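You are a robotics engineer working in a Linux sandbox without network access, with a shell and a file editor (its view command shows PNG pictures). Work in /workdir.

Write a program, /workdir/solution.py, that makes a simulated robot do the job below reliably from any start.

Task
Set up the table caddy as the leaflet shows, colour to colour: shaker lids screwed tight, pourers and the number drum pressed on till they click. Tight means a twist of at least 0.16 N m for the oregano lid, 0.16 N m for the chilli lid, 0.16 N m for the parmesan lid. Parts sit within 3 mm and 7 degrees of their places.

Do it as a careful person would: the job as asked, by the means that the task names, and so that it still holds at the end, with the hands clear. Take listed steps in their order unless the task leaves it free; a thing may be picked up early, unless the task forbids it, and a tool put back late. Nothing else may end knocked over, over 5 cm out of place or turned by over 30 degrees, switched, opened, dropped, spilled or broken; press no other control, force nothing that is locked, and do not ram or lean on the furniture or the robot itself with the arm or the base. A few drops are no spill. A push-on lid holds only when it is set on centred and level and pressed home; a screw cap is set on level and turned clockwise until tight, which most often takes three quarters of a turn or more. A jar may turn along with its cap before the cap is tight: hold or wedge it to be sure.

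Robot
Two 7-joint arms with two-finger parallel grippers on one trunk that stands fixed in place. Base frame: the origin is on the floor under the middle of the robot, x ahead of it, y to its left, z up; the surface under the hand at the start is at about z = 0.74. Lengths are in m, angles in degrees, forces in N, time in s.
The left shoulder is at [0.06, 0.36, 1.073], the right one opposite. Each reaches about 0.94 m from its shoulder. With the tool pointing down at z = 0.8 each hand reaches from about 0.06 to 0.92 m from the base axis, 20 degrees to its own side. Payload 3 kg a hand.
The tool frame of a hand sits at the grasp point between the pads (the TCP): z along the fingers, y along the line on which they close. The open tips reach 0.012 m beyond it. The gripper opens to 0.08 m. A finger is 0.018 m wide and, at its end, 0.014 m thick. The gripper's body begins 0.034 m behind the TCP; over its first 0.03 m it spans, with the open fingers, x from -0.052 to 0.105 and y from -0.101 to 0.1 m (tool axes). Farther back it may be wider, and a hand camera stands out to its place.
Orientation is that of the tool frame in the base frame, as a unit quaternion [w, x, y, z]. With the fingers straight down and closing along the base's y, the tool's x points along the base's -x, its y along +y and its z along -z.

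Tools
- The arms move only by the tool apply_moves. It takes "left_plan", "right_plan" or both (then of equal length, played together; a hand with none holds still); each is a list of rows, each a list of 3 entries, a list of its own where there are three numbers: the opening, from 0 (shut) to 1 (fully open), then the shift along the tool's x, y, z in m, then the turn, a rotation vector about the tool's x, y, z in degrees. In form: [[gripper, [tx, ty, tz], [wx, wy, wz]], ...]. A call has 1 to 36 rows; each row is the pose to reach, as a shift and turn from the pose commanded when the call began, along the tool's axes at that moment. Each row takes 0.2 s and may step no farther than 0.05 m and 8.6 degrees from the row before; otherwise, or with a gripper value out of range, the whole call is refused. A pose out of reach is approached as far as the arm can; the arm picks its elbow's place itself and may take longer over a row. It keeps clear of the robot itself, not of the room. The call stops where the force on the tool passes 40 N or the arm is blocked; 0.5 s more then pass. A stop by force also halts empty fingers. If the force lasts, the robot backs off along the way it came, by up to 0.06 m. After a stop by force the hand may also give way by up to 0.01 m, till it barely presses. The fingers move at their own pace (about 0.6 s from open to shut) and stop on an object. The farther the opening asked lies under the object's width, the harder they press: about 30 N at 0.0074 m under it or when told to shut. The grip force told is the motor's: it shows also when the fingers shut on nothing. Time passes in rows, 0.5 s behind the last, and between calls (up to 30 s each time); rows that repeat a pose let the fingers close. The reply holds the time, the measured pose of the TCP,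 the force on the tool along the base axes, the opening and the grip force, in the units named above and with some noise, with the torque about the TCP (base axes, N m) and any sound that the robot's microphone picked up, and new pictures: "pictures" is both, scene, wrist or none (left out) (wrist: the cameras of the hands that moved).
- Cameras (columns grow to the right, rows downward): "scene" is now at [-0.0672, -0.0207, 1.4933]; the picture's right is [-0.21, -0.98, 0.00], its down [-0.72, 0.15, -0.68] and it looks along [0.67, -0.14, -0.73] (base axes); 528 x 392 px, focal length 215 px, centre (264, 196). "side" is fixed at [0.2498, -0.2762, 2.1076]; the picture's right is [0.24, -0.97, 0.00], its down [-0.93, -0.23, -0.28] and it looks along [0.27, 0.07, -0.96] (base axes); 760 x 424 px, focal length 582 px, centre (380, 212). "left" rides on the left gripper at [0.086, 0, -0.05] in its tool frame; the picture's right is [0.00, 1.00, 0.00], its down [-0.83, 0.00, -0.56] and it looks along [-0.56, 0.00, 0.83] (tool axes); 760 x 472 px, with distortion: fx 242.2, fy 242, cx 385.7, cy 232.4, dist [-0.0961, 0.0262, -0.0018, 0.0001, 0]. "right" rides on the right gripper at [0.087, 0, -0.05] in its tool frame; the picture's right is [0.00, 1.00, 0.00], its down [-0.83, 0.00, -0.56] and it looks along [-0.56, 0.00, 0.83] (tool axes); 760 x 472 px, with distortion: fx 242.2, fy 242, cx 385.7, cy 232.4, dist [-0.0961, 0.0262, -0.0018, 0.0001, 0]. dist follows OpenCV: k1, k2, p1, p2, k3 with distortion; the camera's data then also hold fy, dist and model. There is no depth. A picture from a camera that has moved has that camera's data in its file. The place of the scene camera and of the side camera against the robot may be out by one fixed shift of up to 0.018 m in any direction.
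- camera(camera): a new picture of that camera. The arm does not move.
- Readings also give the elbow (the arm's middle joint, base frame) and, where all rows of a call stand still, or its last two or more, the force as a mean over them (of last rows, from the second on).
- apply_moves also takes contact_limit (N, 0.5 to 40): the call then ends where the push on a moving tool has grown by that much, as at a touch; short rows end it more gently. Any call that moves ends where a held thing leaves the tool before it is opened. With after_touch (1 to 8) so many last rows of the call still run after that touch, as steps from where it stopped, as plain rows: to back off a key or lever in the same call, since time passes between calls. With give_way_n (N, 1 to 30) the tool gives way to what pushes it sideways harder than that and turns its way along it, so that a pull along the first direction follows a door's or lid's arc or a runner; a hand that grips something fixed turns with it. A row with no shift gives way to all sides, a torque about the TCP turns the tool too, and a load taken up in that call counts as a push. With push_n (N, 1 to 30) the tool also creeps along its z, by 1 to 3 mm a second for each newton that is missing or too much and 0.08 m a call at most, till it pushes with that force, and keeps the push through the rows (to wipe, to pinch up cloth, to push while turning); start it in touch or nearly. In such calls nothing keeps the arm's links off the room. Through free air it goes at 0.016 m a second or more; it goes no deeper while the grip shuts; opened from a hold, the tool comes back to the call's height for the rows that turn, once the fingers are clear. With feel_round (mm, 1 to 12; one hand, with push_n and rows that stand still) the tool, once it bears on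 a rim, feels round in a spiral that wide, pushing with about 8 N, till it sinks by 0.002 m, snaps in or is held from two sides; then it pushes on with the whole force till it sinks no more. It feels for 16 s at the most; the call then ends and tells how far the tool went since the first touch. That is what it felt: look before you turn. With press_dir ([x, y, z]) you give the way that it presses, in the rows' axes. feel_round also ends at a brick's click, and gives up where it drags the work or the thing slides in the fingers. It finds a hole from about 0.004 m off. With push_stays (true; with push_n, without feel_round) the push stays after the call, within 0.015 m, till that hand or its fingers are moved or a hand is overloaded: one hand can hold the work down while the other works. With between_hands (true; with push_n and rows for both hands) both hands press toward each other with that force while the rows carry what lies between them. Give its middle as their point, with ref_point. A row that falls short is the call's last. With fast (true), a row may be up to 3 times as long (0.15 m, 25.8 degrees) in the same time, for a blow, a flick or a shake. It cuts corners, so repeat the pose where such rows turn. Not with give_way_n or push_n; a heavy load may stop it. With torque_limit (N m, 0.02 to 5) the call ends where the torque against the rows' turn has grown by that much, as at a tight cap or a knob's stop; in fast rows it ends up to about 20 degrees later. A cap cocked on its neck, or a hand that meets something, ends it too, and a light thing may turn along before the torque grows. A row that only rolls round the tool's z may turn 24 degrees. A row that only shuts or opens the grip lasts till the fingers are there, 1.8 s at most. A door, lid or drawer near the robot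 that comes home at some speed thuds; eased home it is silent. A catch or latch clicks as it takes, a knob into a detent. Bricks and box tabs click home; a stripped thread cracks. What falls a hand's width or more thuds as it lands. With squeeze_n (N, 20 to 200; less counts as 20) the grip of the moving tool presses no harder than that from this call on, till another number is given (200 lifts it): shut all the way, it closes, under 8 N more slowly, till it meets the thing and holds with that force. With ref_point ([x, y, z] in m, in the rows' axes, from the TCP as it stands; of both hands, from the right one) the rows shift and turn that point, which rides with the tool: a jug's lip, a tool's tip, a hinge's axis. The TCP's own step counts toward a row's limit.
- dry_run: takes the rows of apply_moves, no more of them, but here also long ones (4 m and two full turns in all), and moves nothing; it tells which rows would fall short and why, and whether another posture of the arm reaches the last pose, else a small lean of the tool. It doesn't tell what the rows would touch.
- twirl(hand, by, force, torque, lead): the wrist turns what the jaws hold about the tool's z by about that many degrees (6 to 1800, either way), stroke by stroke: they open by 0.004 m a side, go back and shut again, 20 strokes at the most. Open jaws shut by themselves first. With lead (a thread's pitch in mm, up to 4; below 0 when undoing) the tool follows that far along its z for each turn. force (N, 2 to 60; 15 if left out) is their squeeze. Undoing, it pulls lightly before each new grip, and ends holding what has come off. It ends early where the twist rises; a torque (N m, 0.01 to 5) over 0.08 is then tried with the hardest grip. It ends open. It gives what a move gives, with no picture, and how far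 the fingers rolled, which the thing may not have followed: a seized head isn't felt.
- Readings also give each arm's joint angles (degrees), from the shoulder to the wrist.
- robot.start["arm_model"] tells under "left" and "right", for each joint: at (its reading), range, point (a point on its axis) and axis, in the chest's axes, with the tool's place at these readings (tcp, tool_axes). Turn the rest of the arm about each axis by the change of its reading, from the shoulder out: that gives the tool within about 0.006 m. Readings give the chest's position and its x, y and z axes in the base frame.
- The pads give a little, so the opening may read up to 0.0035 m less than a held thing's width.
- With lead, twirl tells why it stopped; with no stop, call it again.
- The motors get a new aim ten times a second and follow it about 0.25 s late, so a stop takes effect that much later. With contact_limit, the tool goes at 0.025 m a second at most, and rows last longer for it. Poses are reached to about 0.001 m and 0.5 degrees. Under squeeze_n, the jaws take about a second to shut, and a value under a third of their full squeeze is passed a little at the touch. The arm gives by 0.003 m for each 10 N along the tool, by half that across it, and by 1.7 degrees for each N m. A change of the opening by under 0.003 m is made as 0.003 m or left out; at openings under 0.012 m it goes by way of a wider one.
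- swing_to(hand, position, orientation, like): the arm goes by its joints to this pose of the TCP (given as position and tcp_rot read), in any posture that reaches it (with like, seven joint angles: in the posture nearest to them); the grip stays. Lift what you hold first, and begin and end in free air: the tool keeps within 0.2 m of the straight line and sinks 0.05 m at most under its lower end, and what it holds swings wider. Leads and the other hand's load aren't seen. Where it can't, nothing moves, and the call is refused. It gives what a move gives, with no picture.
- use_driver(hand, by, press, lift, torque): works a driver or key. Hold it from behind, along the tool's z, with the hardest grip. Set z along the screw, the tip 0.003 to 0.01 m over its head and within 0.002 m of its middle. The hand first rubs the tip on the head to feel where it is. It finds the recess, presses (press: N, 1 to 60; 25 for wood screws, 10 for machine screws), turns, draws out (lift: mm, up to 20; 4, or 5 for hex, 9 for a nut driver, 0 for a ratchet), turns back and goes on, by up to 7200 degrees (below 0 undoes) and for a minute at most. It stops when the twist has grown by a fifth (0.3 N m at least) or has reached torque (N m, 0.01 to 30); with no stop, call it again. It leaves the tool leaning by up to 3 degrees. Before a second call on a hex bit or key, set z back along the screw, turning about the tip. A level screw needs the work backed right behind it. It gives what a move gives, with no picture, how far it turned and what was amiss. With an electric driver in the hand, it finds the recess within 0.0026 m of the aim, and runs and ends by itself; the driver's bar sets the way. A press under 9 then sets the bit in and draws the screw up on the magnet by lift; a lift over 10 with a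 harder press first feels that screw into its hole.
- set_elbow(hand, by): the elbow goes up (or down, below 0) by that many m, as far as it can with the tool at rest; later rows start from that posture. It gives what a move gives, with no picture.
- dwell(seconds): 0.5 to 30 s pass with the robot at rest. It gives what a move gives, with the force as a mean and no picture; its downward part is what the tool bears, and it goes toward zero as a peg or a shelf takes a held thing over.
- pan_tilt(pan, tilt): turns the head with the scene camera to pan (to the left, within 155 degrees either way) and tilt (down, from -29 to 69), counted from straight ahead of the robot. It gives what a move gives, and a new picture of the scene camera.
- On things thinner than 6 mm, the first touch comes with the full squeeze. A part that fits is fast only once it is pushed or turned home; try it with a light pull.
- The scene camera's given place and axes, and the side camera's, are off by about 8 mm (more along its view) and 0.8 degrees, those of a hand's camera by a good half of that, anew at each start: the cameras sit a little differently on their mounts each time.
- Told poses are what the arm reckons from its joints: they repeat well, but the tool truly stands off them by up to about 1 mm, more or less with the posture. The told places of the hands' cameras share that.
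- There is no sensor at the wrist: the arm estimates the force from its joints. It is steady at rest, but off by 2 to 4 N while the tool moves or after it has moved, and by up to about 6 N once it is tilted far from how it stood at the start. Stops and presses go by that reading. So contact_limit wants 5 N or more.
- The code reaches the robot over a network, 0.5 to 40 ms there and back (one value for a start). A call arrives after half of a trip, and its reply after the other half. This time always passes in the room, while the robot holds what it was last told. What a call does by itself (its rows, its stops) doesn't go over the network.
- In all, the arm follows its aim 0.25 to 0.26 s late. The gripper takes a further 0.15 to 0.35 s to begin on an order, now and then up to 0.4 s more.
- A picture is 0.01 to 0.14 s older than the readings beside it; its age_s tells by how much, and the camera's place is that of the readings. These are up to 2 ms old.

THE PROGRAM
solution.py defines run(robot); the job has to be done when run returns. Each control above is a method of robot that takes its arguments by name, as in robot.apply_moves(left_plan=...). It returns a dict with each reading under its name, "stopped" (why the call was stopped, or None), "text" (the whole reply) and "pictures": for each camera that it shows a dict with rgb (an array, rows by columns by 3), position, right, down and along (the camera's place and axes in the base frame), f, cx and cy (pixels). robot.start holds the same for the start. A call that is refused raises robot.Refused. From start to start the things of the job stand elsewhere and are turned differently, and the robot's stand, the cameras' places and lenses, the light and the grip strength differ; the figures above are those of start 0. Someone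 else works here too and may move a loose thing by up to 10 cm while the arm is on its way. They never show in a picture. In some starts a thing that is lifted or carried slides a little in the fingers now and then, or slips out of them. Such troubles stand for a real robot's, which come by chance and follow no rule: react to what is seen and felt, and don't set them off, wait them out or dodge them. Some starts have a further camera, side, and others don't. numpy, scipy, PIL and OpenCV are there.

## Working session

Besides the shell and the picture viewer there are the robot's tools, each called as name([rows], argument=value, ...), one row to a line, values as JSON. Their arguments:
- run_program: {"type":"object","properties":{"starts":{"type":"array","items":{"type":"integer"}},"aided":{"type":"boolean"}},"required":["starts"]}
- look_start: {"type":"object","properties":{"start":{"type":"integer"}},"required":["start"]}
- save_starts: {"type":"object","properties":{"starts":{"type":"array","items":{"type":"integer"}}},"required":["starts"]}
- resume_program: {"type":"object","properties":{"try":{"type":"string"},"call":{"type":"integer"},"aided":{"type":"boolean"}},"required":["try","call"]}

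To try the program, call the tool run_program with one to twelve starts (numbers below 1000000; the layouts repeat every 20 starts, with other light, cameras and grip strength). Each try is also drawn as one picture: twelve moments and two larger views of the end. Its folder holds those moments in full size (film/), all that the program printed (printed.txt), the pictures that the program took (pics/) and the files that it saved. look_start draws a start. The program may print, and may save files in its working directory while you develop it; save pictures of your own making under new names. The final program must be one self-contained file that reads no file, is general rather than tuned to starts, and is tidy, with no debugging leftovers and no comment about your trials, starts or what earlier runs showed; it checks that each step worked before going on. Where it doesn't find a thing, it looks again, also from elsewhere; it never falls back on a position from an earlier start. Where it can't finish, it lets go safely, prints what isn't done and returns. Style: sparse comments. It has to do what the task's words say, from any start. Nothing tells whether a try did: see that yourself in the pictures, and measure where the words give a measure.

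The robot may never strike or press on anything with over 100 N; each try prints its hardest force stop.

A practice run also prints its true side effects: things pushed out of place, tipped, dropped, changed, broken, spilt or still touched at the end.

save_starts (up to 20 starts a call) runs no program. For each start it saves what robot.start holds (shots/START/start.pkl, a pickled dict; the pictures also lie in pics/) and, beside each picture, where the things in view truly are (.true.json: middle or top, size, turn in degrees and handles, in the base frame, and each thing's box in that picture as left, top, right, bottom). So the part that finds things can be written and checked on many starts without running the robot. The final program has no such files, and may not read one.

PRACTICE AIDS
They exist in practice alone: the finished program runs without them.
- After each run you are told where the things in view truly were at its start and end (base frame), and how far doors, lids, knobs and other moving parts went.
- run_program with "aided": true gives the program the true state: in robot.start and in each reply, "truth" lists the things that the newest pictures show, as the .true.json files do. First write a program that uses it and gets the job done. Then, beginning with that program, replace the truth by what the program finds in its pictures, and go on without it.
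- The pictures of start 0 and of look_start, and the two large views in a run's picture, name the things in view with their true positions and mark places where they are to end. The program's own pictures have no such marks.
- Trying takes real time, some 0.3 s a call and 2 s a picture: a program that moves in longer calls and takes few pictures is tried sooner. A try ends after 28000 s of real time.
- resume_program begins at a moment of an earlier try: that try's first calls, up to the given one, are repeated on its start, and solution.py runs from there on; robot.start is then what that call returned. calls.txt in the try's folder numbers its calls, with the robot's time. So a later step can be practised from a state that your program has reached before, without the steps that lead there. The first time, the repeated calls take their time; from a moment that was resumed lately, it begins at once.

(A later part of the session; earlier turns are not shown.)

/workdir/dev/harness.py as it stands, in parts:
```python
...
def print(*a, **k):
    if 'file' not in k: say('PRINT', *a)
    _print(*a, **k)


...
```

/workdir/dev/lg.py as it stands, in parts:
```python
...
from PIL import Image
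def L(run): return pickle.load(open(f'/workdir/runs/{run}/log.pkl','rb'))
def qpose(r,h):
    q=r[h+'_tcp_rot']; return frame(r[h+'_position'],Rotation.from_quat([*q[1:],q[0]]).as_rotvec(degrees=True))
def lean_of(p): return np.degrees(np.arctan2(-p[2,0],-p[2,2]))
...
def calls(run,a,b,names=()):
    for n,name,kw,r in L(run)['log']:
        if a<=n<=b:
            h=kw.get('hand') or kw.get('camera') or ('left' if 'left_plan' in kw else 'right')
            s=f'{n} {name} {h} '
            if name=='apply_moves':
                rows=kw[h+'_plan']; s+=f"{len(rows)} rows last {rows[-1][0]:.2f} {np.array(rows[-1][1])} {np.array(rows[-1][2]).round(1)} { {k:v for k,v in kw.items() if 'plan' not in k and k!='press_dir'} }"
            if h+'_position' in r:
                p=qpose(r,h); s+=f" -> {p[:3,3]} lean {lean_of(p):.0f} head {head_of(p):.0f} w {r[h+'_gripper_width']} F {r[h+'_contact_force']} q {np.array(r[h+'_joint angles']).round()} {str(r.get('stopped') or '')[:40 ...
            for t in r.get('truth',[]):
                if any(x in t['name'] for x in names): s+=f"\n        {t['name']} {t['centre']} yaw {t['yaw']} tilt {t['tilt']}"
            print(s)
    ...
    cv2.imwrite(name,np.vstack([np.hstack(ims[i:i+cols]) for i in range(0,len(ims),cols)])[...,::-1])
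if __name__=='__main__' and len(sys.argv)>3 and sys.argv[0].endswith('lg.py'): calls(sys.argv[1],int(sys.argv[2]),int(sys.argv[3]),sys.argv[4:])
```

```bash
cd /workdir && ls runs/015_start0/*.pkl runs/015_start9/*.pkl | tr '\n' ' '; cat > /tmp/dist.py <<'E'
exec(open('/workdir/dev/lg.py').read().replace("__name__=='__main__'","False"))
for run in sorted(os.listdir('/workdir/runs')):
    if run[:3] not in sys.argv[1:]: continue
    log=L(run)['log']; last={}
    for n,name,kw,r in log:
        for t in r.get('truth',[]):
            c=np.array(t['centre'])
            if t['name'] in last:
                d=np.linalg.norm(c-last[t['name']][0])
                if d>.004 and abs(c[2]-last[t['name']][0][2])<.002 and c[2]<.81: print(run,n,last[t['name']][1],t['name'],last[t['name']][0],c)
            last[t['name']]=c,n
E
python3 /tmp/dist.py 014 015; cat runs/015_start17/dev.txt | sed -n '/===== napkin/,$p' | cut -c1-190 | grep -v " load "
```

```text
runs/015_start0/log.pkl runs/015_start0/state_28.pkl runs/015_start0/state_54.pkl runs/015_start0/state_75.pkl runs/015_start0/state_96.pkl runs/015_start9/log.pkl runs/015_start9/state_111.pkl runs/015_start9/state_143.pkl runs/015_start9/state_200.pkl runs/015_start9/state_222.pkl runs/015_start9/state_242.pkl runs/015_start9/state_261.pkl runs/015_start9/state_280.pkl runs/015_start9/state_30.pkl runs/015_start9/state_48.pkl runs/015_start9/state_69.pkl runs/015_start9/state_90.pkl 015_start13 181 180 number drum [0.347 0.145 0.76 ] [0.343 0.196 0.76 ]
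015_start2 153 152 table caddy [ 0.596 -0.037  0.753] [ 0.679 -0.002  0.753]
015_start2 153 152 napkin bundle [ 0.544 -0.057  0.79 ] [0.622 0.004 0.79 ]
015_start2 187 186 table caddy [ 0.679 -0.002  0.753] [ 0.735 -0.048  0.753]
015_start2 187 186 napkin bundle [0.622 0.004 0.79 ] [ 0.684 -0.024  0.79 ]
015_start2 201 200 table caddy [ 0.735 -0.048  0.753] [ 0.745 -0.052  0.753]
015_start2 201 200 napkin bundle [ 0.693 -0.029  0.793] [ 0.703 -0.035  0.794]
015_start2 211 210 table caddy [ 0.75  -0.054  0.753] [ 0.831 -0.073  0.753]
015_start2 211 210 napkin bundle [ 0.704 -0.036  0.792] [ 0.785 -0.068  0.793]
[115 150s] ===== napkin bundle
[115 150s]  pick napkin bundle right cost 9.0 lean -10>-10 head -98>91
[124 164s]   closed w=0.0282 [-0.2  0.   0.4] tilt 0.0/0
[125 164s]   grasp [0.2 0.1 0.4] tilt 0.1/0 seen 0.72/54 [-0.   0.1 -0.1 -0.   0.3  0. ]
[128 170s]    caddy 1.00/265 moved [-0.7 -0.9 -0.3] [-0.2  0.  -1.3] tilt 0.0/0
[130 172s]    caddy 0.83/684 moved [ 0.4 -0.5  0.2] [ 0.1 -0.5 -1.1] tilt 0.0/0
[132 176s]   lower h=1.0 stop dev [0.7 0.4] F [ 0.  -0.6  1.2] true off x -1.0 y -1.0 z 0.791 tilt 0
[134 178s]   released
[134 178s] ===== number post
[134 178s]  pick number post left cost 4.6 lean -35>55 head -92>1
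[144 191s]   closed w=0.0197 [ 1.  -0.8 -0.3] tilt 90.0/90
[145 191s]   grasp [ 0.9 -0.7 -0.3] tilt 90.0/90 seen 0.98/118 [-0.3  0.   0.2 -0.   0.2  0. ]
[150 198s]    caddy 0.47/17 moved [-0.4  0.6 -0. ] [-0.2  0.1 -1.2] tilt 0.0/0
[152 199s]    caddy 0.66/71 moved [-0.2  1.2  1. ] [-0.4  1.4 -0.2] tilt 0.0/0
[154 202s]   lower h=1.9 stop dev [-0.1 -0.2] F [ 1.2 -0.1  1.6] true off x 2.0 y -0.1 z 0.819 tilt 1
[156 204s]   released
[156 204s] ===== number drum
[156 204s]  pick number drum left cost 0.9 lean 10>10 head 60>21
[168 219s]   closed w=0.0413 [-0.4 -0.2 -0.4] tilt 0.0/0
[169 219s]   grasp [-0.4  0.1 -0.1] tilt 0.1/0 seen 0.42/67 [-1.9  0.4 -0.  -0.   1.3 -0. ]
[172 223s]    caddy 0.97/274 moved [ 0.2 -0.6  0.4] [-0.2  0.8  0.2] tilt 0.0/0
[174 225s]    caddy 0.97/566 moved [ 0.  -0.1  0.2] [-0.2  0.7  0.4] tilt 0.0/0
[174 225s]    post 0.16/298 moved [0. 0. 0.] [0.1 0.8 0.4] tilt 0.2/0
[176 228s]   lower h=0.5 free dev [ 0.9 -0.8] F [ 1.  -1.7  5.9] true off x -0.9 y -0.4 z 0.899 tilt 2
[177 230s]    > apply_moves heard: snap
[177 230s]   press True [-1.3  1.5 22.7] [0.576, -0.005, 0.898] est [-0.7 -0.  -0.4] tilt 0.6/1
[179 233s]   released
[179 233s] ===== chilli shaker
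[179 233s]  pick chilli shaker right cost 2.3 lean 30>30 head 40>11
[190 249s]   closed w=0.0429 [-0.2 -0.5 -0.9] tilt 0.0/0
[191 249s]   grasp [ 0.3 -0.6 -0.8] tilt 0.1/0 seen 0.86/74 [ 0.  -0.  -0.1  0.  -0.2 -0. ]
[194 252s]    caddy 1.00/235 moved [ 0.9 -1.2 -1.4] [ 0.7 -0.5 -1. ] tilt 0.0/0
[196 253s]    caddy 0.98/431 moved [-0.   0.1  0.1] [ 0.7 -0.4 -0.8] tilt 0.0/0
[198 257s]   lower h=0.2 stop dev [-0.   0.2] F [ 1.9  0.3 -0.2] true off x 0.3 y 0.9 z 0.786 tilt 0
[200 259s]   released
[200 259s] ===== parmesan shaker
[200 259s]  pick parmesan shaker right cost 2.4 lean 30>30 head 70>41
[209 270s]   closed w=0.0429 [ 0.5 -0.1 -1. ] tilt 0.0/0
[210 270s]   grasp [ 0.5 -0.  -1.1] tilt 0.2/0 seen 0.82/74 [ 0.1 -0.1 -0.2 -0.  -0.2 -0. ]
[213 274s]    caddy 1.00/128 moved [ 0.1  0.2 -0.4] [ 0.8 -0.2 -1.3] tilt 0.0/0
[215 275s]    caddy 0.99/232 moved [-0.  -0.2 -0.1] [ 0.8 -0.4 -1.4] tilt 0.0/0
[217 279s]   lower h=0.4 stop dev [0.5 0.6] F [ 0.5 -0.6 -0.2] true off x -0.9 y 0.3 z 0.786 tilt 0
[219 280s]   released
[219 280s] ===== oregano shaker
[219 280s]  pick oregano shaker left cost 0.5 lean 10>10 head -40>-49
[229 294s]   closed w=0.0429 [ 0.6 -0.   0.2] tilt 0.0/0
[230 294s]   grasp [0.8 0.1 0.3] tilt 0.1/0 seen 0.71/72 [ 0.9  0.1 -1.2  0.  -0.4  0. ]
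[233 298s]    caddy 0.98/91 moved [-0.8  0.1  1. ] [-0.  -0.3 -0.4] tilt 0.0/0
[235 299s]    caddy 0.97/97 moved [-0.   0.4  0.8] [-0.   0.1  0.4] tilt 0.0/0
[237 302s]   lower h=-0.1 stop dev [0.8 0.3] F [ 0.2 -0.9  2.2] true off x 0.8 y 0.3 z 0.786 tilt 0
[239 305s]   released
[239 305s] ===== chilli lid
[239 305s]  pick chilli lid left cost 1.9 lean 25>25 head -40>-29
[248 316s]   closed w=0.0442 [0.4 0.3 0.3] tilt 0.0/0
[249 316s]   grasp [ 0.5 -0.4  0.9] tilt 0.1/0 seen 0.47/55 [-0.1  0.3 -0.6  0.  -1.8  0. ]
[252 319s]    caddy 0.97/63 moved [0.  0.8 0. ] [-0.   0.9  0.4] tilt 0.0/0
[254 320s]    caddy 0.97/115 moved [-0.   0.1  0.1] [-0.   0.9  0.5] tilt 0.0/0
[254 320s]    shaker 0.80/146 moved [-0.2  0.1  0. ] [0.3 0.4 0.5] tilt 0.0/0
[256 323s]   lower h=0.5 stop dev [ 0.2 -1. ] F [-0.1 -0.2  1.4] true off x 0.0 y 0.0 z 0.825 tilt 0
[258 325s]   released
[263 332s]    caddy 0.92/36 moved [ 0.1 -1.4 -1. ] [ 0.  -0.5 -0.5] tilt 0.0/0
[263 332s]    lid 0.53/85 moved [0.7 0.8 0. ] [ 1.6 -1.  -0.5] tilt 0.0/0
[265 337s]    stroke z 0.8475 [-3.6 -6.4 30.9] [([0.519, 0.03, 0.824], -103.0), ([0.518, 0.029, 0.786], -106.0)]
[268 344s]    stroke z 0.847 [-2.5 -3.4 30.9] [([0.519, 0.029, 0.824], -173.0), ([0.519, 0.029, 0.786], -106.0)]
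[271 350s]    stroke z 0.8464 [-4.1 -3.6 30.5] [([0.519, 0.029, 0.823], 116.0), ([0.519, 0.029, 0.786], -107.0)]
[274 356s]    stroke z 0.8459 [-3.7 -2.7 30.8] [([0.519, 0.029, 0.823], 46.0), ([0.519, 0.029, 0.786], -107.0)]
[277 363s]    stroke z 0.8453 [-4.9 -2.7 30.3] [([0.519, 0.029, 0.822], -24.0), ([0.519, 0.029, 0.786], -107.0)]
[280 369s]    stroke z 0.8447 [-5.2 -2.9 30.6] [([0.519, 0.03, 0.821], -94.0), ([0.519, 0.029, 0.786], -108.0)]
[283 375s]    stroke z 0.8442 [-4.8 -3.9 30.3] [([0.52, 0.03, 0.821], -164.0), ([0.52, 0.029, 0.786], -108.0)]
[286 382s]    stroke z 0.8438 [ 0.7 -3.  30.9] [([0.519, 0.03, 0.82], 133.0), ([0.519, 0.03, 0.786], -119.0)]
[289 388s]    stroke z 0.8437 [ 1.3 -4.3 31.5] [([0.518, 0.03, 0.82], 74.0), ([0.518, 0.03, 0.786], -178.0)]
[292 395s]    stroke z 0.8437 [ 0.8 -2.7 31.9] [([0.518, 0.03, 0.82], 12.0), ([0.519, 0.03, 0.786], 120.0)]
[295 401s]    stroke z 0.8438 [ 0.9 -6.  30.1] [([0.519, 0.03, 0.82], -44.0), ([0.518, 0.03, 0.786], 63.0)]
[298 405s]   screwed [0.518, 0.03, 0.821]
[298 405s] ===== parmesan lid
[298 405s]  pick parmesan lid right cost 3.1 lean 25>25 head 90>42
[307 417s]   closed w=0.0432 [ 0.2 -0.7 -0.2] tilt 0.0/0
[308 417s]   grasp [ 0.1 -0.8 -0.4] tilt 0.2/0 seen 0.55/55 [-0.6 -0.4 -0.2  0.  -2.4  0. ]
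[311 421s]    caddy 0.96/78 moved [ 0.8  0.8 -0.1] [ 0.8 -0.6 -0.6] tilt 0.0/0
[313 422s]    caddy 0.98/162 moved [ 0.3 -0.  -0.5] [ 1.1 -0.7 -1.1] tilt 0.0/0
[313 422s]    shaker 0.66/148 moved [0.7 0.5 0. ] [ 0.4 -1.  -1.1] tilt 0.0/0
[315 424s]   lower h=0.9 stop dev [-0.1 -0.1] F [ 2.5 -1.1  1.1] true off x -0.7 y -0.7 z 0.825 tilt 1
[317 426s]   released
[322 435s]    caddy 0.80/116 moved [-1.6 -0.   0.8] [-0.5 -0.7 -0.3] tilt 0.0/0
[322 435s]    lid 0.91/74 moved [0.5 0.6 0. ] [ 0.2 -0.1 -0.3] tilt 0.0/0
[324 439s]    stroke z 0.8475 [ 1.6  1.7 29.6] [([0.521, -0.037, 0.824], -92.0), ([0.521, -0.037, 0.786], -122.0)]
[327 445s]    stroke z 0.847 [ 2.7  2.9 28.2] [([0.521, -0.038, 0.824], -152.0), ([0.521, -0.038, 0.786], -122.0)]
[330 451s]    stroke z 0.8465 [ 4.1  3.3 28.7] [([0.521, -0.038, 0.823], 149.0), ([0.521, -0.038, 0.786], -122.0)]
[333 458s]    stroke z 0.8459 [ 1.8  0.  29.6] [([0.521, -0.038, 0.823], 88.0), ([0.521, -0.038, 0.786], -123.0)]
[336 464s]    stroke z 0.8453 [ 3.2  2.6 28.3] [([0.521, -0.039, 0.822], 29.0), ([0.521, -0.039, 0.786], -123.0)]
[339 470s]    stroke z 0.8447 [ 3.8 -0.6 29.4] [([0.52, -0.039, 0.822], -31.0), ([0.52, -0.039, 0.786], -123.0)]
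[342 476s]    stroke z 0.8443 [ 1.3  2.  28.3] [([0.521, -0.039, 0.821], -92.0), ([0.521, -0.039, 0.786], -124.0)]
[345 482s]    stroke z 0.8438 [ 3.4 -1.1 27.6] [([0.52, -0.039, 0.821], -152.0), ([0.52, -0.039, 0.786], -124.0)]
[348 488s]    stroke z 0.8433 [ 2.4 -1.1 28.3] [([0.521, -0.039, 0.82], 148.0), ([0.521, -0.039, 0.786], -126.0)]
[351 494s]    stroke z 0.8432 [ 2.3  1.9 28.7] [([0.521, -0.038, 0.82], 89.0), ([0.521, -0.038, 0.786], 180.0)]
[354 500s]    stroke z 0.8432 [-2.9  4.6 29.8] [([0.521, -0.038, 0.82], 43.0), ([0.521, -0.038, 0.786], 133.0)]
[357 506s]    stroke z 0.8436 [-4.4  2.6 27.1] [([0.522, -0.038, 0.821], 5.0), ([0.521, -0.038, 0.786], 96.0)]
[360 512s]    stroke z 0.8436 [-5.5  0.8 30.4] [([0.522, -0.037, 0.821], -13.0), ([0.522, -0.037, 0.786], 77.0)]
[363 516s]   screwed [0.521, -0.038, 0.821]
[363 516s] ===== oregano lid
[363 516s]  pick oregano lid right cost 0.7 lean 10>10 head -60>-39
[373 530s]   closed w=0.0442 [-0.  -0.5 -0.1] tilt 0.0/0
[374 530s]   grasp [-0.1 -0.6 -0.1] tilt 0.0/0 seen 0.61/59 [-2.6  0.   2.6 -0.   0.5 -0. ]
[377 534s]    caddy 0.97/36 moved [ 0.7  0.2 -0.1] [-0.7  0.6 -0.4] tilt 0.0/0
[379 535s]    caddy 0.95/64 moved [ 0.1  0.  -0. ] [-0.7  0.6 -0.4] tilt 0.0/0
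[379 535s]    shaker 0.50/142 moved [1.  0.1 0. ] [-1.  -0.6 -0.4] tilt 0.0/0
[381 537s]   lower h=0.1 stop dev [0.3 0.3] F [ 0.4 -0.9  0.3] true off x 0.0 y -0.0 z 0.825 tilt 0
[383 540s]   released
[387 547s]    caddy 0.99/98 moved [ 1.5 -1.   1. ] [ 0.8 -0.4  0.6] tilt 0.0/0
[387 547s]    lid 0.52/77 moved [0.5 1.  0. ] [ 1.5 -0.3  0.6] tilt 0.0/0
[389 552s]    stroke z 0.847 [-8.5 -9.4 30.5] [([0.52, 0.095, 0.824], 19.0), ([0.519, 0.094, 0.786], -48.0)]
[392 559s]    stroke z 0.8462 [-5.7 -8.6 29. ] [([0.52, 0.095, 0.824], -71.0), ([0.519, 0.095, 0.786], -49.0)]
[395 566s]    stroke z 0.8454 [-6.2 -8.1 29.3] [([0.52, 0.095, 0.823], -161.0), ([0.519, 0.095, 0.786], -50.0)]
[398 573s]    stroke z 0.8447 [-8.  -7.3 29.1] [([0.52, 0.095, 0.822], 110.0), ([0.52, 0.095, 0.786], -51.0)]
[401 580s]    stroke z 0.8438 [-6.1 -7.8 27.8] [([0.52, 0.095, 0.821], 20.0), ([0.52, 0.095, 0.786], -52.0)]
[404 587s]    stroke z 0.8431 [-5.2 -5.5 29.9] [([0.52, 0.096, 0.82], -70.0), ([0.52, 0.095, 0.786], -54.0)]
[407 594s]    > apply_moves stops so far: 1, the hardest at 40 N | stopped in row 17 (right hand): the force on the tool passed its limit at 40 N (the readings are from after the stop); the 
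[407 594s]    stroke z 0.8432 [0.7 0.4 1.7] [([0.519, 0.095, 0.821], -101.0), ([0.519, 0.095, 0.786], -78.0)]
[408 595s]    > apply_moves stops so far: 1, the hardest at 40 N
[409 597s]    > apply_moves stops so far: 1, the hardest at 40 N
[410 601s]    > apply_moves stops so far: 1, the hardest at 40 N
[410 601s]    stroke z 0.8429 [  0.  -15.7  31. ] [([0.519, 0.098, 0.821], -149.0), ([0.519, 0.097, 0.786], -126.0)]
[411 602s]    > apply_moves stops so far: 1, the hardest at 40 N
[412 604s]    > apply_moves stops so far: 1, the hardest at 40 N
[413 609s]    > apply_moves stops so far: 1, the hardest at 40 N
[413 609s]    stroke z 0.8436 [ -2.6 -13.5  32.1] [([0.52, 0.099, 0.821], 162.0), ([0.52, 0.097, 0.786], -175.0)]
[414 610s]    > apply_moves stops so far: 1, the hardest at 40 N
[415 612s]    > apply_moves stops so far: 1, the hardest at 40 N
[416 613s]    > apply_moves stops so far: 1, the hardest at 40 N
[416 613s]   screwed [0.519, 0.096, 0.821]
[416 613s] ===== toothpick dispenser
[416 613s]  pick toothpick dispenser right cost 1.4 lean 10>10 head 40>51
[417 614s]    > apply_moves stops so far: 1, the hardest at 40 N
[418 616s]    > swing_to stops so far: 1, the hardest at 40 N
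[420 618s]    > apply_moves stops so far: 1, the hardest at 40 N
[421 619s]    > apply_moves stops so far: 1, the hardest at 40 N
[423 621s]    > apply_moves stops so far: 1, the hardest at 40 N
[424 623s]    > apply_moves stops so far: 1, the hardest at 40 N
[425 624s]    > apply_moves stops so far: 1, the hardest at 40 N
[425 624s]   closed w=0.0312 [ 0.5  0.5 -0. ] tilt 0.0/0
[426 624s]   grasp [ 0.8  0.3 -0. ] tilt 0.1/0 seen 0.69/74 [-2.4 -0.1  1.6  0.   2.3  0. ]
[427 625s]    > apply_moves stops so far: 1, the hardest at 40 N
[428 626s]    > swing_to stops so far: 1, the hardest at 40 N
[429 626s]    caddy 0.86/44 moved [-1.5  1.3 -0.3] [-0.7 -1.1  0.3] tilt 0.0/0
[430 627s]    > apply_moves stops so far: 1, the hardest at 40 N
[431 627s]    caddy 0.77/52 moved [ 0.1  0.2 -0.2] [-0.7 -0.9  0.2] tilt 0.0/0
[432 628s]    > apply_moves stops so far: 1, the hardest at 40 N
[433 631s]    > apply_moves stops so far: 1, the hardest at 40 N
[433 631s]   lower h=2.2 stop dev [ 0.2 -0.2] F [1.2 0.1 1.3] true off x -2.0 y -0.9 z 0.785 tilt 2
[434 632s]    > apply_moves stops so far: 1, the hardest at 40 N
[435 633s]    > apply_moves stops so far: 1, the hardest at 40 N
[435 633s]   released
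[436 634s]    > apply_moves stops so far: 1, the hardest at 40 N
[437 636s]    > swing_to stops so far: 1, the hardest at 40 N
[437 636s] PRINT The caddy is set up.
[437 636s] cpu 13
```

```bash
cd /workdir && cat > /tmp/mom.py <<'E'
exec(open('/workdir/dev/lg.py').read().replace("__name__=='__main__'","False"))
for run in sys.argv[1:]:
    log=L(run)['log']; prev=None
    for i,(n,name,kw,r) in enumerate(log):
        if kw.get('push_n')==30:
            h='left' if 'left_plan' in kw else 'right'; T={t['name']:t for t in r['truth']}; p=qpose(r,h)
            lid=min((t for t in T.values() if 'lid' in t['name']),key=lambda t:np.linalg.norm(np.array(t['centre'])-p[:3,3])); sh=T.get(lid['name'][:-3]+'shaker',{})
            F=np.array(r[h+'_contact_force']); M=np.array(r[h+'_moment']); nx=log[i+1][3]; pv=log[i-1][3]
            print(n,h[0],lid['name'][:4],f"lean {lean_of(p):.0f} z {p[2,3]:.4f} rel {(lid['yaw']-sh.get('yaw',0))%360:.0f} sh {sh.get('yaw')}",'F',F,'M',M,'before',pv.get(h+'_moment'),'after',nx[h+'_moment'], 'off',((p[:2,3]-lid['centre'][:2])*1e3).round(1))
print(r['text']); print(log[265][3]['text'])
E
python3 /tmp/mom.py 015_start17 015_start13
```

```text
265 r chil lean 30 z 0.8475 rel 3 sh -106.0 F [-3.6 -6.4 30.9] M [ 0.03  0.52 -0.11] before [0.1, 0.24, -0.03] after [0.2, 0.18, -0.3] off [-0.2 -1.1]
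268 r chil lean 30 z 0.8470 rel 293 sh -106.0 F [-2.5 -3.4 30.9] M [ 0.14  0.33 -0.15] before [0.3, -0.07, -0.03] after [0.32, 0.16, -0.22] off [-0.6  0.7]
271 r chil lean 30 z 0.8464 rel 223 sh -107.0 F [-4.1 -3.6 30.5] M [ 0.09  0.33 -0.23] before [0.02, 0.05, -0.01] after [0.23, 0.17, -0.26] off [-0.1  1. ]
274 r chil lean 30 z 0.8459 rel 153 sh -107.0 F [-3.7 -2.7 30.8] M [ 0.06  0.35 -0.21] before [0.27, 0.07, -0.08] after [0.29, 0.14, -0.25] off [-0.7  0.9]
277 r chil lean 30 z 0.8453 rel 83 sh -107.0 F [-4.9 -2.7 30.3] M [ 0.09  0.44 -0.31] before [0.18, 0.03, 0.03] after [0.3, 0.16, -0.15] off [-0.8  0.9]
280 r chil lean 30 z 0.8447 rel 14 sh -108.0 F [-5.2 -2.9 30.6] M [ 0.17  0.3  -0.19] before [0.2, 0.05, 0.05] after [0.28, 0.15, -0.22] off [-0.4 -0.4]
283 r chil lean 30 z 0.8442 rel 304 sh -108.0 F [-4.8 -3.9 30.3] M [ 0.32  0.5  -0.06] before [0.24, 0.01, -0.04] after [0.31, 0.18, -0.16] off [-1.6  0.5]
286 r chil lean 30 z 0.8438 rel 252 sh -119.0 F [ 0.7 -3.  30.9] M [ 0.14  0.34 -0.06] before [0.2, 0.02, -0.13] after [0.38, 0.19, -0.17] off [ 0.8 -0.7]
289 r chil lean 30 z 0.8437 rel 252 sh -178.0 F [ 1.3 -4.3 31.5] M [ 0.24  0.29 -0.09] before [0.37, -0.06, -0.07] after [0.37, 0.14, -0.29] off [ 1.9 -1.4]
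292 r chil lean 30 z 0.8437 rel 252 sh 120.0 F [ 0.8 -2.7 31.9] M [ 0.04  0.41 -0.05] before [0.1, -0.08, -0.12] after [0.33, 0.18, -0.21] off [ 2.2 -1.2]
295 r chil lean 30 z 0.8438 rel 253 sh 63.0 F [ 0.9 -6.  30.1] M [0.28 0.03 0.04] before [0.37, 0.08, -0.05] after [0.29, 0.05, -0.14] off [ 0.9 -1.8]
324 l parm lean -41 z 0.8475 rel 30 sh -122.0 F [ 1.6  1.7 29.6] M [ 0.03 -0.01  0.11] before [-0.2, 0.07, 0.1] after [0.01, -0.1, 0.03] off [0.5 0.2]
327 l parm lean -41 z 0.8470 rel 330 sh -122.0 F [ 2.7  2.9 28.2] M [ 0.04  0.09 -0.06] before [-0.27, -0.15, 0.04] after [-0.15, 0.11, 0.02] off [-0.1  1.2]
330 l parm lean -41 z 0.8465 rel 271 sh -122.0 F [ 4.1  3.3 28.7] M [-0.18  0.16 -0.14] before [-0.27, 0.1, 0.07] after [-0.02, 0.14, 0.06] off [0.7 0.9]
333 l parm lean -41 z 0.8459 rel 211 sh -123.0 F [ 1.8  0.  29.6] M [-0.1  -0.09  0.04] before [-0.19, 0.06, 0.09] after [0.06, 0.04, 0.04] off [0.8 1.2]
336 l parm lean -41 z 0.8453 rel 152 sh -123.0 F [ 3.2  2.6 28.3] M [-0.15 -0.07  0.11] before [-0.08, 0.05, 0.25] after [0.0, 0.02, 0.0] off [1.  1.6]
339 l parm lean -41 z 0.8447 rel 92 sh -123.0 F [ 3.8 -0.6 29.4] M [-0.13  0.09  0.08] before [-0.23, 0.08, 0.11] after [0.05, 0.02, 0.07] off [2.6 2.2]
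342 l parm lean -41 z 0.8443 rel 32 sh -124.0 F [ 1.3  2.  28.3] M [-0.1  -0.15  0.03] before [-0.29, -0.03, 0.1] after [-0.15, 0.14, -0.05] off [0.3 1.8]
345 l parm lean -41 z 0.8438 rel 332 sh -124.0 F [ 3.4 -1.1 27.6] M [-0.17 -0.16  0.04] before [-0.34, 0.03, 0.04] after [-0.11, 0.0, -0.02] off [2.7 1.6]
348 l parm lean -41 z 0.8433 rel 274 sh -126.0 F [ 2.4 -1.1 28.3] M [-0.19 -0.04  0.09] before [-0.23, 0.1, 0.16] after [-0.1, -0.07, -0.01] off [1.3 2.1]
351 l parm lean -41 z 0.8432 rel 269 sh 180.0 F [ 2.3  1.9 28.7] M [-0.12 -0.07  0.07] before [-0.26, 0.04, 0.09] after [-0.09, -0.01, 0.03] off [1.2 1.3]
354 l parm lean -41 z 0.8432 rel 270 sh 133.0 F [-2.9  4.6 29.8] M [-0.06 -0.02  0.08] before [-0.19, 0.01, 0.15] after [-0.06, 0.18, -0.11] off [-1.7  0.8]
357 l parm lean -40 z 0.8436 rel 269 sh 96.0 F [-4.4  2.6 27.1] M [-0.06 -0.05  0.15] before [-0.27, 0.1, 0.06] after [-0.19, -0.05, -0.07] off [-4.2  1.6]
360 l parm lean -40 z 0.8436 rel 270 sh 77.0 F [-5.5  0.8 30.4] M [ 0.27 -0.02  0.16] before [0.03, -0.04, 0.16] after [-0.14, 0.14, -0.04] off [-4.9 -2.5]
389 r oreg lean -41 z 0.8470 rel 67 sh -48.0 F [-8.5 -9.4 30.5] M [ 0.34  0.69 -0.26] before [0.16, -0.12, -0.08] after [0.43, 0.31, -0.46] off [ 0.2 -0.8]
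392 r oreg lean -40 z 0.8462 rel 338 sh -49.0 F [-5.7 -8.6 29. ] M [ 0.    0.63 -0.27] before [0.5, 0.07, 0.05] after [0.4, 0.24, -0.35] off [ 0.2 -0.6]
395 r oreg lean -40 z 0.8454 rel 249 sh -50.0 F [-6.2 -8.1 29.3] M [ 0.19  0.62 -0.37] before [0.25, 0.22, -0.19] after [0.29, 0.31, -0.45] off [ 0.1 -0.4]
398 r oreg lean -40 z 0.8447 rel 161 sh -51.0 F [-8.  -7.3 29.1] M [ 0.07  0.75 -0.38] before [0.2, -0.04, -0.09] after [0.32, 0.41, -0.33] off [-0.4  0. ]
401 r oreg lean -40 z 0.8438 rel 72 sh -52.0 F [-6.1 -7.8 27.8] M [ 0.25  0.57 -0.29] before [0.19, 0.22, -0.03] after [0.42, 0.25, -0.32] off [-0.1  0.1]
404 r oreg lean -40 z 0.8431 rel 344 sh -54.0 F [-5.2 -5.5 29.9] M [ 0.15  0.56 -0.28] before [0.29, 0.15, 0.05] after [0.4, 0.12, -0.39] off [-0.1 -0.3]
407 r oreg lean -41 z 0.8432 rel 337 sh -78.0 F [0.7 0.4 1.7] M [ 0.22  0.25 -0.33] before [0.29, 0.13, -0.12] after [0.28, 0.3, -0.36] off [ 7.9 -8. ]
410 r oreg lean -41 z 0.8429 rel 337 sh -126.0 F [  0.  -15.7  31. ] M [-0.09  0.85  0.  ] before [0.29, 0.12, -0.04] after [0.27, 0.21, -0.36] off [ 4.9 -9. ]
413 r oreg lean -41 z 0.8436 rel 337 sh -175.0 F [ -2.6 -13.5  32.1] M [-0.14  0.58 -0.15] before [0.15, 0.03, -0.04] after [0.34, 0.32, -0.38] off [ 2.2 -8.7]
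288 l chil lean 38 z 0.8475 rel 116 sh 52.0 F [-7.9  1.  30.2] M [0.13 0.39 0.04] before [-0.28, 0.34, 0.01] after [0.07, -0.05, 0.02] off [-0.1 -2.6]
291 l chil lean 38 z 0.8472 rel 52 sh 51.0 F [-6.1  1.1 27.6] M [ 0.07  0.35 -0.1 ] before [-0.19, 0.21, 0.03] after [0.02, 0.03, -0.09] off [-0.8 -0.8]
294 l chil lean 38 z 0.8464 rel 348 sh 50.0 F [-6.9  0.4 30.6] M [0.21 0.2  0.01] before [-0.24, 0.29, 0.11] after [0.11, -0.03, 0.02] off [-0.2 -1. ]
297 l chil lean 38 z 0.8461 rel 283 sh 50.0 F [-7.5  3.1 28.4] M [0.   0.23 0.01] before [-0.29, 0.23, 0.04] after [-0.15, -0.03, 0.02] off [-0.8 -0.5]
300 l chil lean 38 z 0.8455 rel 218 sh 50.0 F [-6.3  3.4 28.5] M [-0.02  0.29  0.07] before [-0.23, 0.23, -0.04] after [-0.08, 0.1, -0.03] off [-0.8  0.2]
303 l chil lean 38 z 0.8448 rel 153 sh 50.0 F [-8.2  3.7 31.8] M [0.11 0.3  0.09] before [-0.32, 0.26, 0.02] after [-0.1, 0.03, 0.06] off [-0.8 -0.4]
306 l chil lean 38 z 0.8443 rel 88 sh 50.0 F [-7.   4.9 28.6] M [0.   0.25 0.06] before [-0.27, 0.42, 0.11] after [-0.08, 0.18, -0.06] off [-0.8 -0.4]
309 l chil lean 38 z 0.8439 rel 24 sh 50.0 F [-7.6  1.2 31.6] M [0.13 0.32 0.04] before [-0.25, 0.43, -0.05] after [-0.02, 0.07, -0.02] off [ 0.  -0.4]
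312 l chil lean 38 z 0.8440 rel 1 sh 21.0 F [-8.8 -0.8 31.5] M [-0.01  0.4   0.23] before [-0.31, 0.28, -0.02] after [0.02, -0.02, 0.13] off [-1.6 -3.9]
315 l chil lean 38 z 0.8437 rel 1 sh -39.0 F [-8.4  1.1 32.2] M [0.03 0.2  0.19] before [-0.35, 0.24, 0.07] after [-0.09, 0.01, -0.02] off [-0.9 -3.1]
318 l chil lean 38 z 0.8439 rel 1 sh -90.0 F [-8.7 -1.1 29.4] M [-0.21  0.25  0.25] before [-0.2, 0.41, 0.01] after [-0.18, -0.05, -0.07] off [-2.8 -3.6]
321 l chil lean 38 z 0.8441 rel 1 sh -147.0 F [-6.  -1.4 31.2] M [0.07 0.24 0.12] before [-0.41, 0.3, 0.07] after [0.06, 0.02, 0.04] off [-1.6 -3.4]
350 l parm lean 30 z 0.8480 rel 142 sh 155.0 F [-3.1 -0.8 31.4] M [-0.02  0.39  0.03] before [-0.22, 0.28, 0.06] after [-0.03, 0.12, -0.06] off [ 0.  -1.5]
353 l parm lean 30 z 0.8476 rel 78 sh 155.0 F [-3.8  0.9 29.9] M [-0.1   0.34  0.05] before [-0.23, 0.41, -0.01] after [-0.12, 0.06, 0.05] off [ 0.1 -0.7]
356 l parm lean 30 z 0.8472 rel 14 sh 155.0 F [-3.1 -0.6 30. ] M [0.02 0.48 0.06] before [-0.24, 0.2, -0.05] after [-0.03, 0.13, 0.05] off [ 0.6 -1.6]
359 l parm lean 30 z 0.8464 rel 310 sh 155.0 F [-2.9  1.4 32.1] M [-0.13  0.47  0.05] before [-0.19, 0.4, 0.04] after [-0.13, 0.14, -0.07] off [ 0.7 -1.2]
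362 l parm lean 30 z 0.8459 rel 245 sh 156.0 F [-2.7  1.4 31. ] M [ 0.01  0.51 -0.01] before [-0.25, 0.25, 0.13] after [-0.05, 0.22, -0.07] off [ 0.3 -1.3]
365 l parm lean 30 z 0.8455 rel 181 sh 156.0 F [-2.5 -0.6 29.8] M [-0.06  0.25  0.22] before [-0.22, 0.28, 0.09] after [-0.05, -0.04, 0.19] off [ 0.7 -1.4]
368 l parm lean 31 z 0.8445 rel 116 sh 157.0 F [-2.6 -1.  31.8] M [0.05 0.36 0.09] before [-0.2, 0.22, 0.07] after [-0.09, -0.02, 0.05] off [ 0.9 -1.6]
371 l parm lean 31 z 0.8441 rel 54 sh 157.0 F [-2.  -1.3 32. ] M [0.01 0.59 0.06] before [-0.25, 0.3, 0.12] after [-0.06, 0.12, 0.1] off [ 0.9 -1.9]
374 l parm lean 31 z 0.8439 rel 27 sh 134.0 F [-3.6 -2.6 31.4] M [-0.07  0.6   0.13] before [-0.19, 0.24, 0.19] after [-0.12, 0.03, 0.03] off [ 1. -4.]
377 l parm lean 30 z 0.8441 rel 27 sh 91.0 F [-2.8 -8.6 30.7] M [-0.19  0.5   0.3 ] before [-0.28, 0.15, 0.07] after [-0.24, 0.06, 0.06] off [-0.4 -7.4]
380 l parm lean 31 z 0.8438 rel 27 sh 42.0 F [-4.3 -3.1 31.7] M [-0.15  0.44  0.29] before [-0.29, 0.24, 0.1] after [-0.18, 0.07, 0.05] off [ 0.4 -3.9]
383 l parm lean 31 z 0.8441 rel 27 sh -11.0 F [-4.  -4.  31.9] M [-0.06  0.41  0.23] before [-0.29, 0.11, 0.03] after [-0.05, 0.03, 0.04] off [-0.4 -4.3]
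413 l oreg lean 38 z 0.8477 rel 161 sh 118.0 F [-9.6  1.7 30.5] M [0.33 0.11 0.1 ] before [-0.28, 0.25, 0.11] after [0.16, -0.07, 0.0] off [-1.2 -2.5]
416 l oreg lean 38 z 0.8466 rel 72 sh 117.0 F [-10.    3.9  28.5] M [ 0.43  0.13 -0.07] before [-0.02, 0.32, 0.14] after [0.25, 0.05, -0.1] off [-1.   0.1]
419 l oreg lean 38 z 0.8460 rel 343 sh 117.0 F [-9.1  4.4 27.8] M [0.29 0.13 0.05] before [-0.22, 0.34, 0.01] after [0.15, -0.08, 0.0] off [-1.3 -0.8]
422 l oreg lean 38 z 0.8451 rel 253 sh 117.0 F [-7.4  4.4 28.9] M [0.29 0.1  0.06] before [-0.36, 0.21, 0.04] after [0.12, -0.1, 0.05] off [-1.4 -1.1]
425 l oreg lean 38 z 0.8445 rel 165 sh 117.0 F [-9.4  5.5 30.1] M [0.36 0.01 0.06] before [-0.19, 0.39, -0.07] after [0.23, -0.21, -0.01] off [-1.7  0.1]
428 l oreg lean 38 z 0.8437 rel 77 sh 116.0 F [-6.6  4.1 27.6] M [ 0.47 -0.22  0.01] before [-0.18, 0.29, 0.12] after [0.27, -0.23, -0.09] off [-0.7  0.6]
431 l oreg lean 38 z 0.8441 rel 69 sh 60.0 F [-12.1  -0.9  27.4] M [0.35 0.5  0.24] before [-0.21, 0.2, 0.07] after [0.2, -0.01, -0.01] off [-5.3 -4.5]
434 l oreg lean 38 z 0.8438 rel 69 sh -18.0 F [-8.5  1.7 29.7] M [0.46 0.09 0.18] before [-0.26, 0.38, 0.03] after [0.07, -0.22, 0.08] off [-2.8 -2.1]
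437 l oreg lean 38 z 0.8439 rel 69 sh -82.0 F [-8.8  0.5 27.5] M [0.32 0.08 0.12] before [-0.17, 0.2, 0.1] after [0.24, -0.08, -0.02] off [-4.  -2.6]
time_s: 676.7
left_position: [0.2991, 0.4802, 1.1198]
left_tcp_rot: [0.002, 0.002, 1.0, 0.0]
left_contact_force: [-0.2, -0.8, 1.2]
left_moment: [0.1, 0.14, 0.04]
left_gripper_width: 0.0372
left_grip_force: 0.1
left_joint angles: [-25.5, -55.5, -0.9, 156.6, -0.7, 78.6, -26.1]
left_elbow: [-0.133, 0.269, 1.3201]
right_position: [0.2999, -0.4799, 1.12]
right_tcp_rot: [-0.001, -0.001, 1.0, 0.001]
right_contact_force: [-1.3, -1.4, -0.8]
right_moment: [0.14, -0.18, -0.04]
right_gripper_width: 0.0496
right_grip_force: 0.0
right_joint angles: [-25.4, -55.1, -0.9, 156.4, -0.7, 78.9, -25.9]
right_elbow: [-0.132, -0.27, 1.3218]
chest position: [-0.0001, 0.0002, 1.073]
chest axes: [[1.0, 0.0001, 0.0001], [-0.0001, 1.0, 0.0], [-0.0001, 0.0, 1.0]]
head pan, tilt: [-5.0, 52.0]
time_s: 335.2
left_position: [0.3, 0.48, 1.1199]
left_tcp_rot: [0.0, 0.001, 1.0, 0.002]
left_contact_force: [-0.8, 0.4, -0.8]
left_moment: [0.08, -0.07, 0.12]
left_gripper_width: 0.0486
left_grip_force: 0.0
left_joint angles: [-25.4, -55.3, -0.8, 156.5, -0.8, 78.7, -25.8]
left_elbow: [-0.1329, 0.27, 1.3212]
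right_position: [0.6247, -0.2635, 0.776]
right_tcp_rot: [0.02, 0.972, 0.085, -0.217]
right_contact_force: [0.0, -0.5, 1.0]
right_moment: [0.09, -0.09, 0.09]
right_gripper_width: 0.0588
right_grip_force: 0.0
right_joint angles: [8.3, 43.1, 1.6, 98.0, -1.4, 64.2, -179.4]
right_elbow: [0.333, -0.318, 1.248]
right joints allow a turn about the tool's z of: [330.0, -60.0]
chest position: [-0.0, -0.0, 1.0731]
chest axes: [[1.0, 0.0, 0.0], [0.0, 1.0, 0.0], [0.0, 0.0, 1.0]]
head pan, tilt: [-5.0, 52.0]
```

```bash
cd /workdir && for r in 005_start17 006_start17 007_start17 008_start17 009_start17 010_start17 011_start17; do echo "== $r $(wc -l < runs/$r/printed.txt)"; done; cut -c1-200 runs/008_start17/printed.txt | head -70
```

```text
== 005_start17 40
== 006_start17 30
== 007_start17 30
== 008_start17 24
== 009_start17 22
== 010_start17 23
== 011_start17 17
16 free F [ 2.8  0.4 -0.8] M [ 0.235  0.27  -0.261] 0.011 -0.048 sh -57.0 0 lid -93.0 0.821 rel -162.0 [0.566, -0.005] []
32 P8 F [ 2.5 -0.2  9.9] M [ 0.157  0.255 -0.11 ] 0.007 -0.042 sh -87.0 0 lid -123.0 0.821 rel -162.0 [0.566, -0.005] []
50 P15 F [ 1.7 -0.9 14.5] M [ 0.485  0.152 -0.104] 0.008 -0.046 sh -109.0 0 lid -149.0 0.821 rel -166.0 [0.566, -0.005] []
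68 P22 F [ 0.3  0.8 19.1] M [ 0.422  0.133 -0.156] 0.014 0.012 sh -130.0 0 lid -177.0 0.821 rel -173.0 [0.566, -0.005] []
86 P30 F [-1.  -1.7 25.9] M [ 0.463  0.213 -0.078] 0.019 -0.047 sh -151.0 1 lid 155.0 0.821 rel -180.0 [0.566, -0.005] []
94 lifted F [ 1.8  0.7 -1.4] M [ 0.12  -0.005  0.035] 0.005 0.03 sh -137.0 1 lid 169.0 0.97 rel -180.0 [0.566, -0.006] []
swing [  90.  -96. -105.  160.   32.   -1. -138.] [  90.  -97. -106.  160.   26.   -2. -133.] [ 0.1828 -0.157   0.1   ]
[99] held t=340.8 p=[0.5169 0.0295 0.9255] dev=[-0.1 -0.5 -0.5] F=[-0.32, -0.47, -0.31] M=[-0.26 -0.14 -0.08] w=0.0435 g=23.7 [] []
105 az72 F [3.1 0.4 0.1] M [-0.006  0.088  0.172] 0.065 -0.272 sh -137.0 2 lid 169.0 0.97 rel -180.0 [0.566, -0.006] []
111 az69 F [2.7 0.8 0.9] M [-0.028  0.018  0.124] 0.116 -0.106 sh -137.0 2 lid 169.0 0.97 rel -180.0 [0.566, -0.006] []
117 az66 F [ 3.8  1.2 -0.9] M [0.052 0.026 0.248] 0.087 -0.33 sh -137.0 2 lid 169.0 0.971 rel -180.0 [0.566, -0.006] []
123 az63 F [ 4.4  0.7 -0.1] M [ 0.032 -0.08   0.404] 0.128 -0.356 sh -138.0 2 lid 168.0 0.971 rel -180.0 [0.566, -0.006] []
129 az60 F [ 5.2 -0.7  0. ] M [ 0.06 -0.06  0.51] 0.118 -0.396 sh -138.0 3 lid 168.0 0.971 rel -180.0 [0.566, -0.006] []
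135 az57 F [6.3 0.7 0.2] M [0.066 0.062 0.424] 0.103 -0.314 sh -139.0 3 lid 167.0 0.971 rel -180.0 [0.566, -0.006] []
141 az54 F [ 7.7  1.2 -2.2] M [ 0.208 -0.118  0.156] 0.062 -0.036 sh -138.0 3 lid 168.0 0.971 rel -180.0 [0.566, -0.006] []
147 az51 F [ 8.3  2.3 -1.5] M [ 0.17  -0.14   0.188] 0.047 0.052 sh -139.0 3 lid 167.0 0.971 rel -180.0 [0.566, -0.006] []
153 az48 F [10.7  3.  -1.8] M [ 0.172 -0.05   0.292] 0.041 -0.038 sh -139.0 3 lid 167.0 0.971 rel -180.0 [0.566, -0.006] []
159 az45 F [11.   3.1 -1.8] M [0.152 0.014 0.336] 0.026 -0.11 sh -139.0 4 lid 167.0 0.971 rel -180.0 [0.566, -0.006] []
165 az39 F [13.8  3.7 -2.1] M [ 0.22  -0.124  0.316] 0.021 -0.204 sh -139.0 4 lid 167.0 0.971 rel -180.0 [0.566, -0.006] []
171 az33 F [ 0.7 -0.   1.8] M [ 0.238  0.004 -0.046] 0.005 0.182 sh -145.0 20 lid 164.0 0.965 rel -177.0 [0.566, -0.006] ['stopped in row 5 (right hand): the held thing left the tool; the commanded po
177 az27 F [ 2.3 -0.5  0.2] M [ 0.334  0.112 -0.018] 0.012 0.194 sh -145.0 20 lid 164.0 0.965 rel -177.0 [0.566, -0.006] []
183 az21 F [ 2.1 -0.2  0.2] M [ 0.218  0.12  -0.078] 0.004 0.178 sh -145.0 20 lid 164.0 0.965 rel -177.0 [0.566, -0.006] []
189 az15 F [1.8 0.4 1.6] M [ 0.214  0.088 -0.208] 0.012 0.29 sh -145.0 20 lid 164.0 0.965 rel -177.0 [0.566, -0.006] []
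195 az9 F [1.2 0.  0.2] M [ 0.13   0.006 -0.22 ] 0.006 0.088 sh -145.0 20 lid 164.0 0.965 rel -177.0 [0.566, -0.006] []
```

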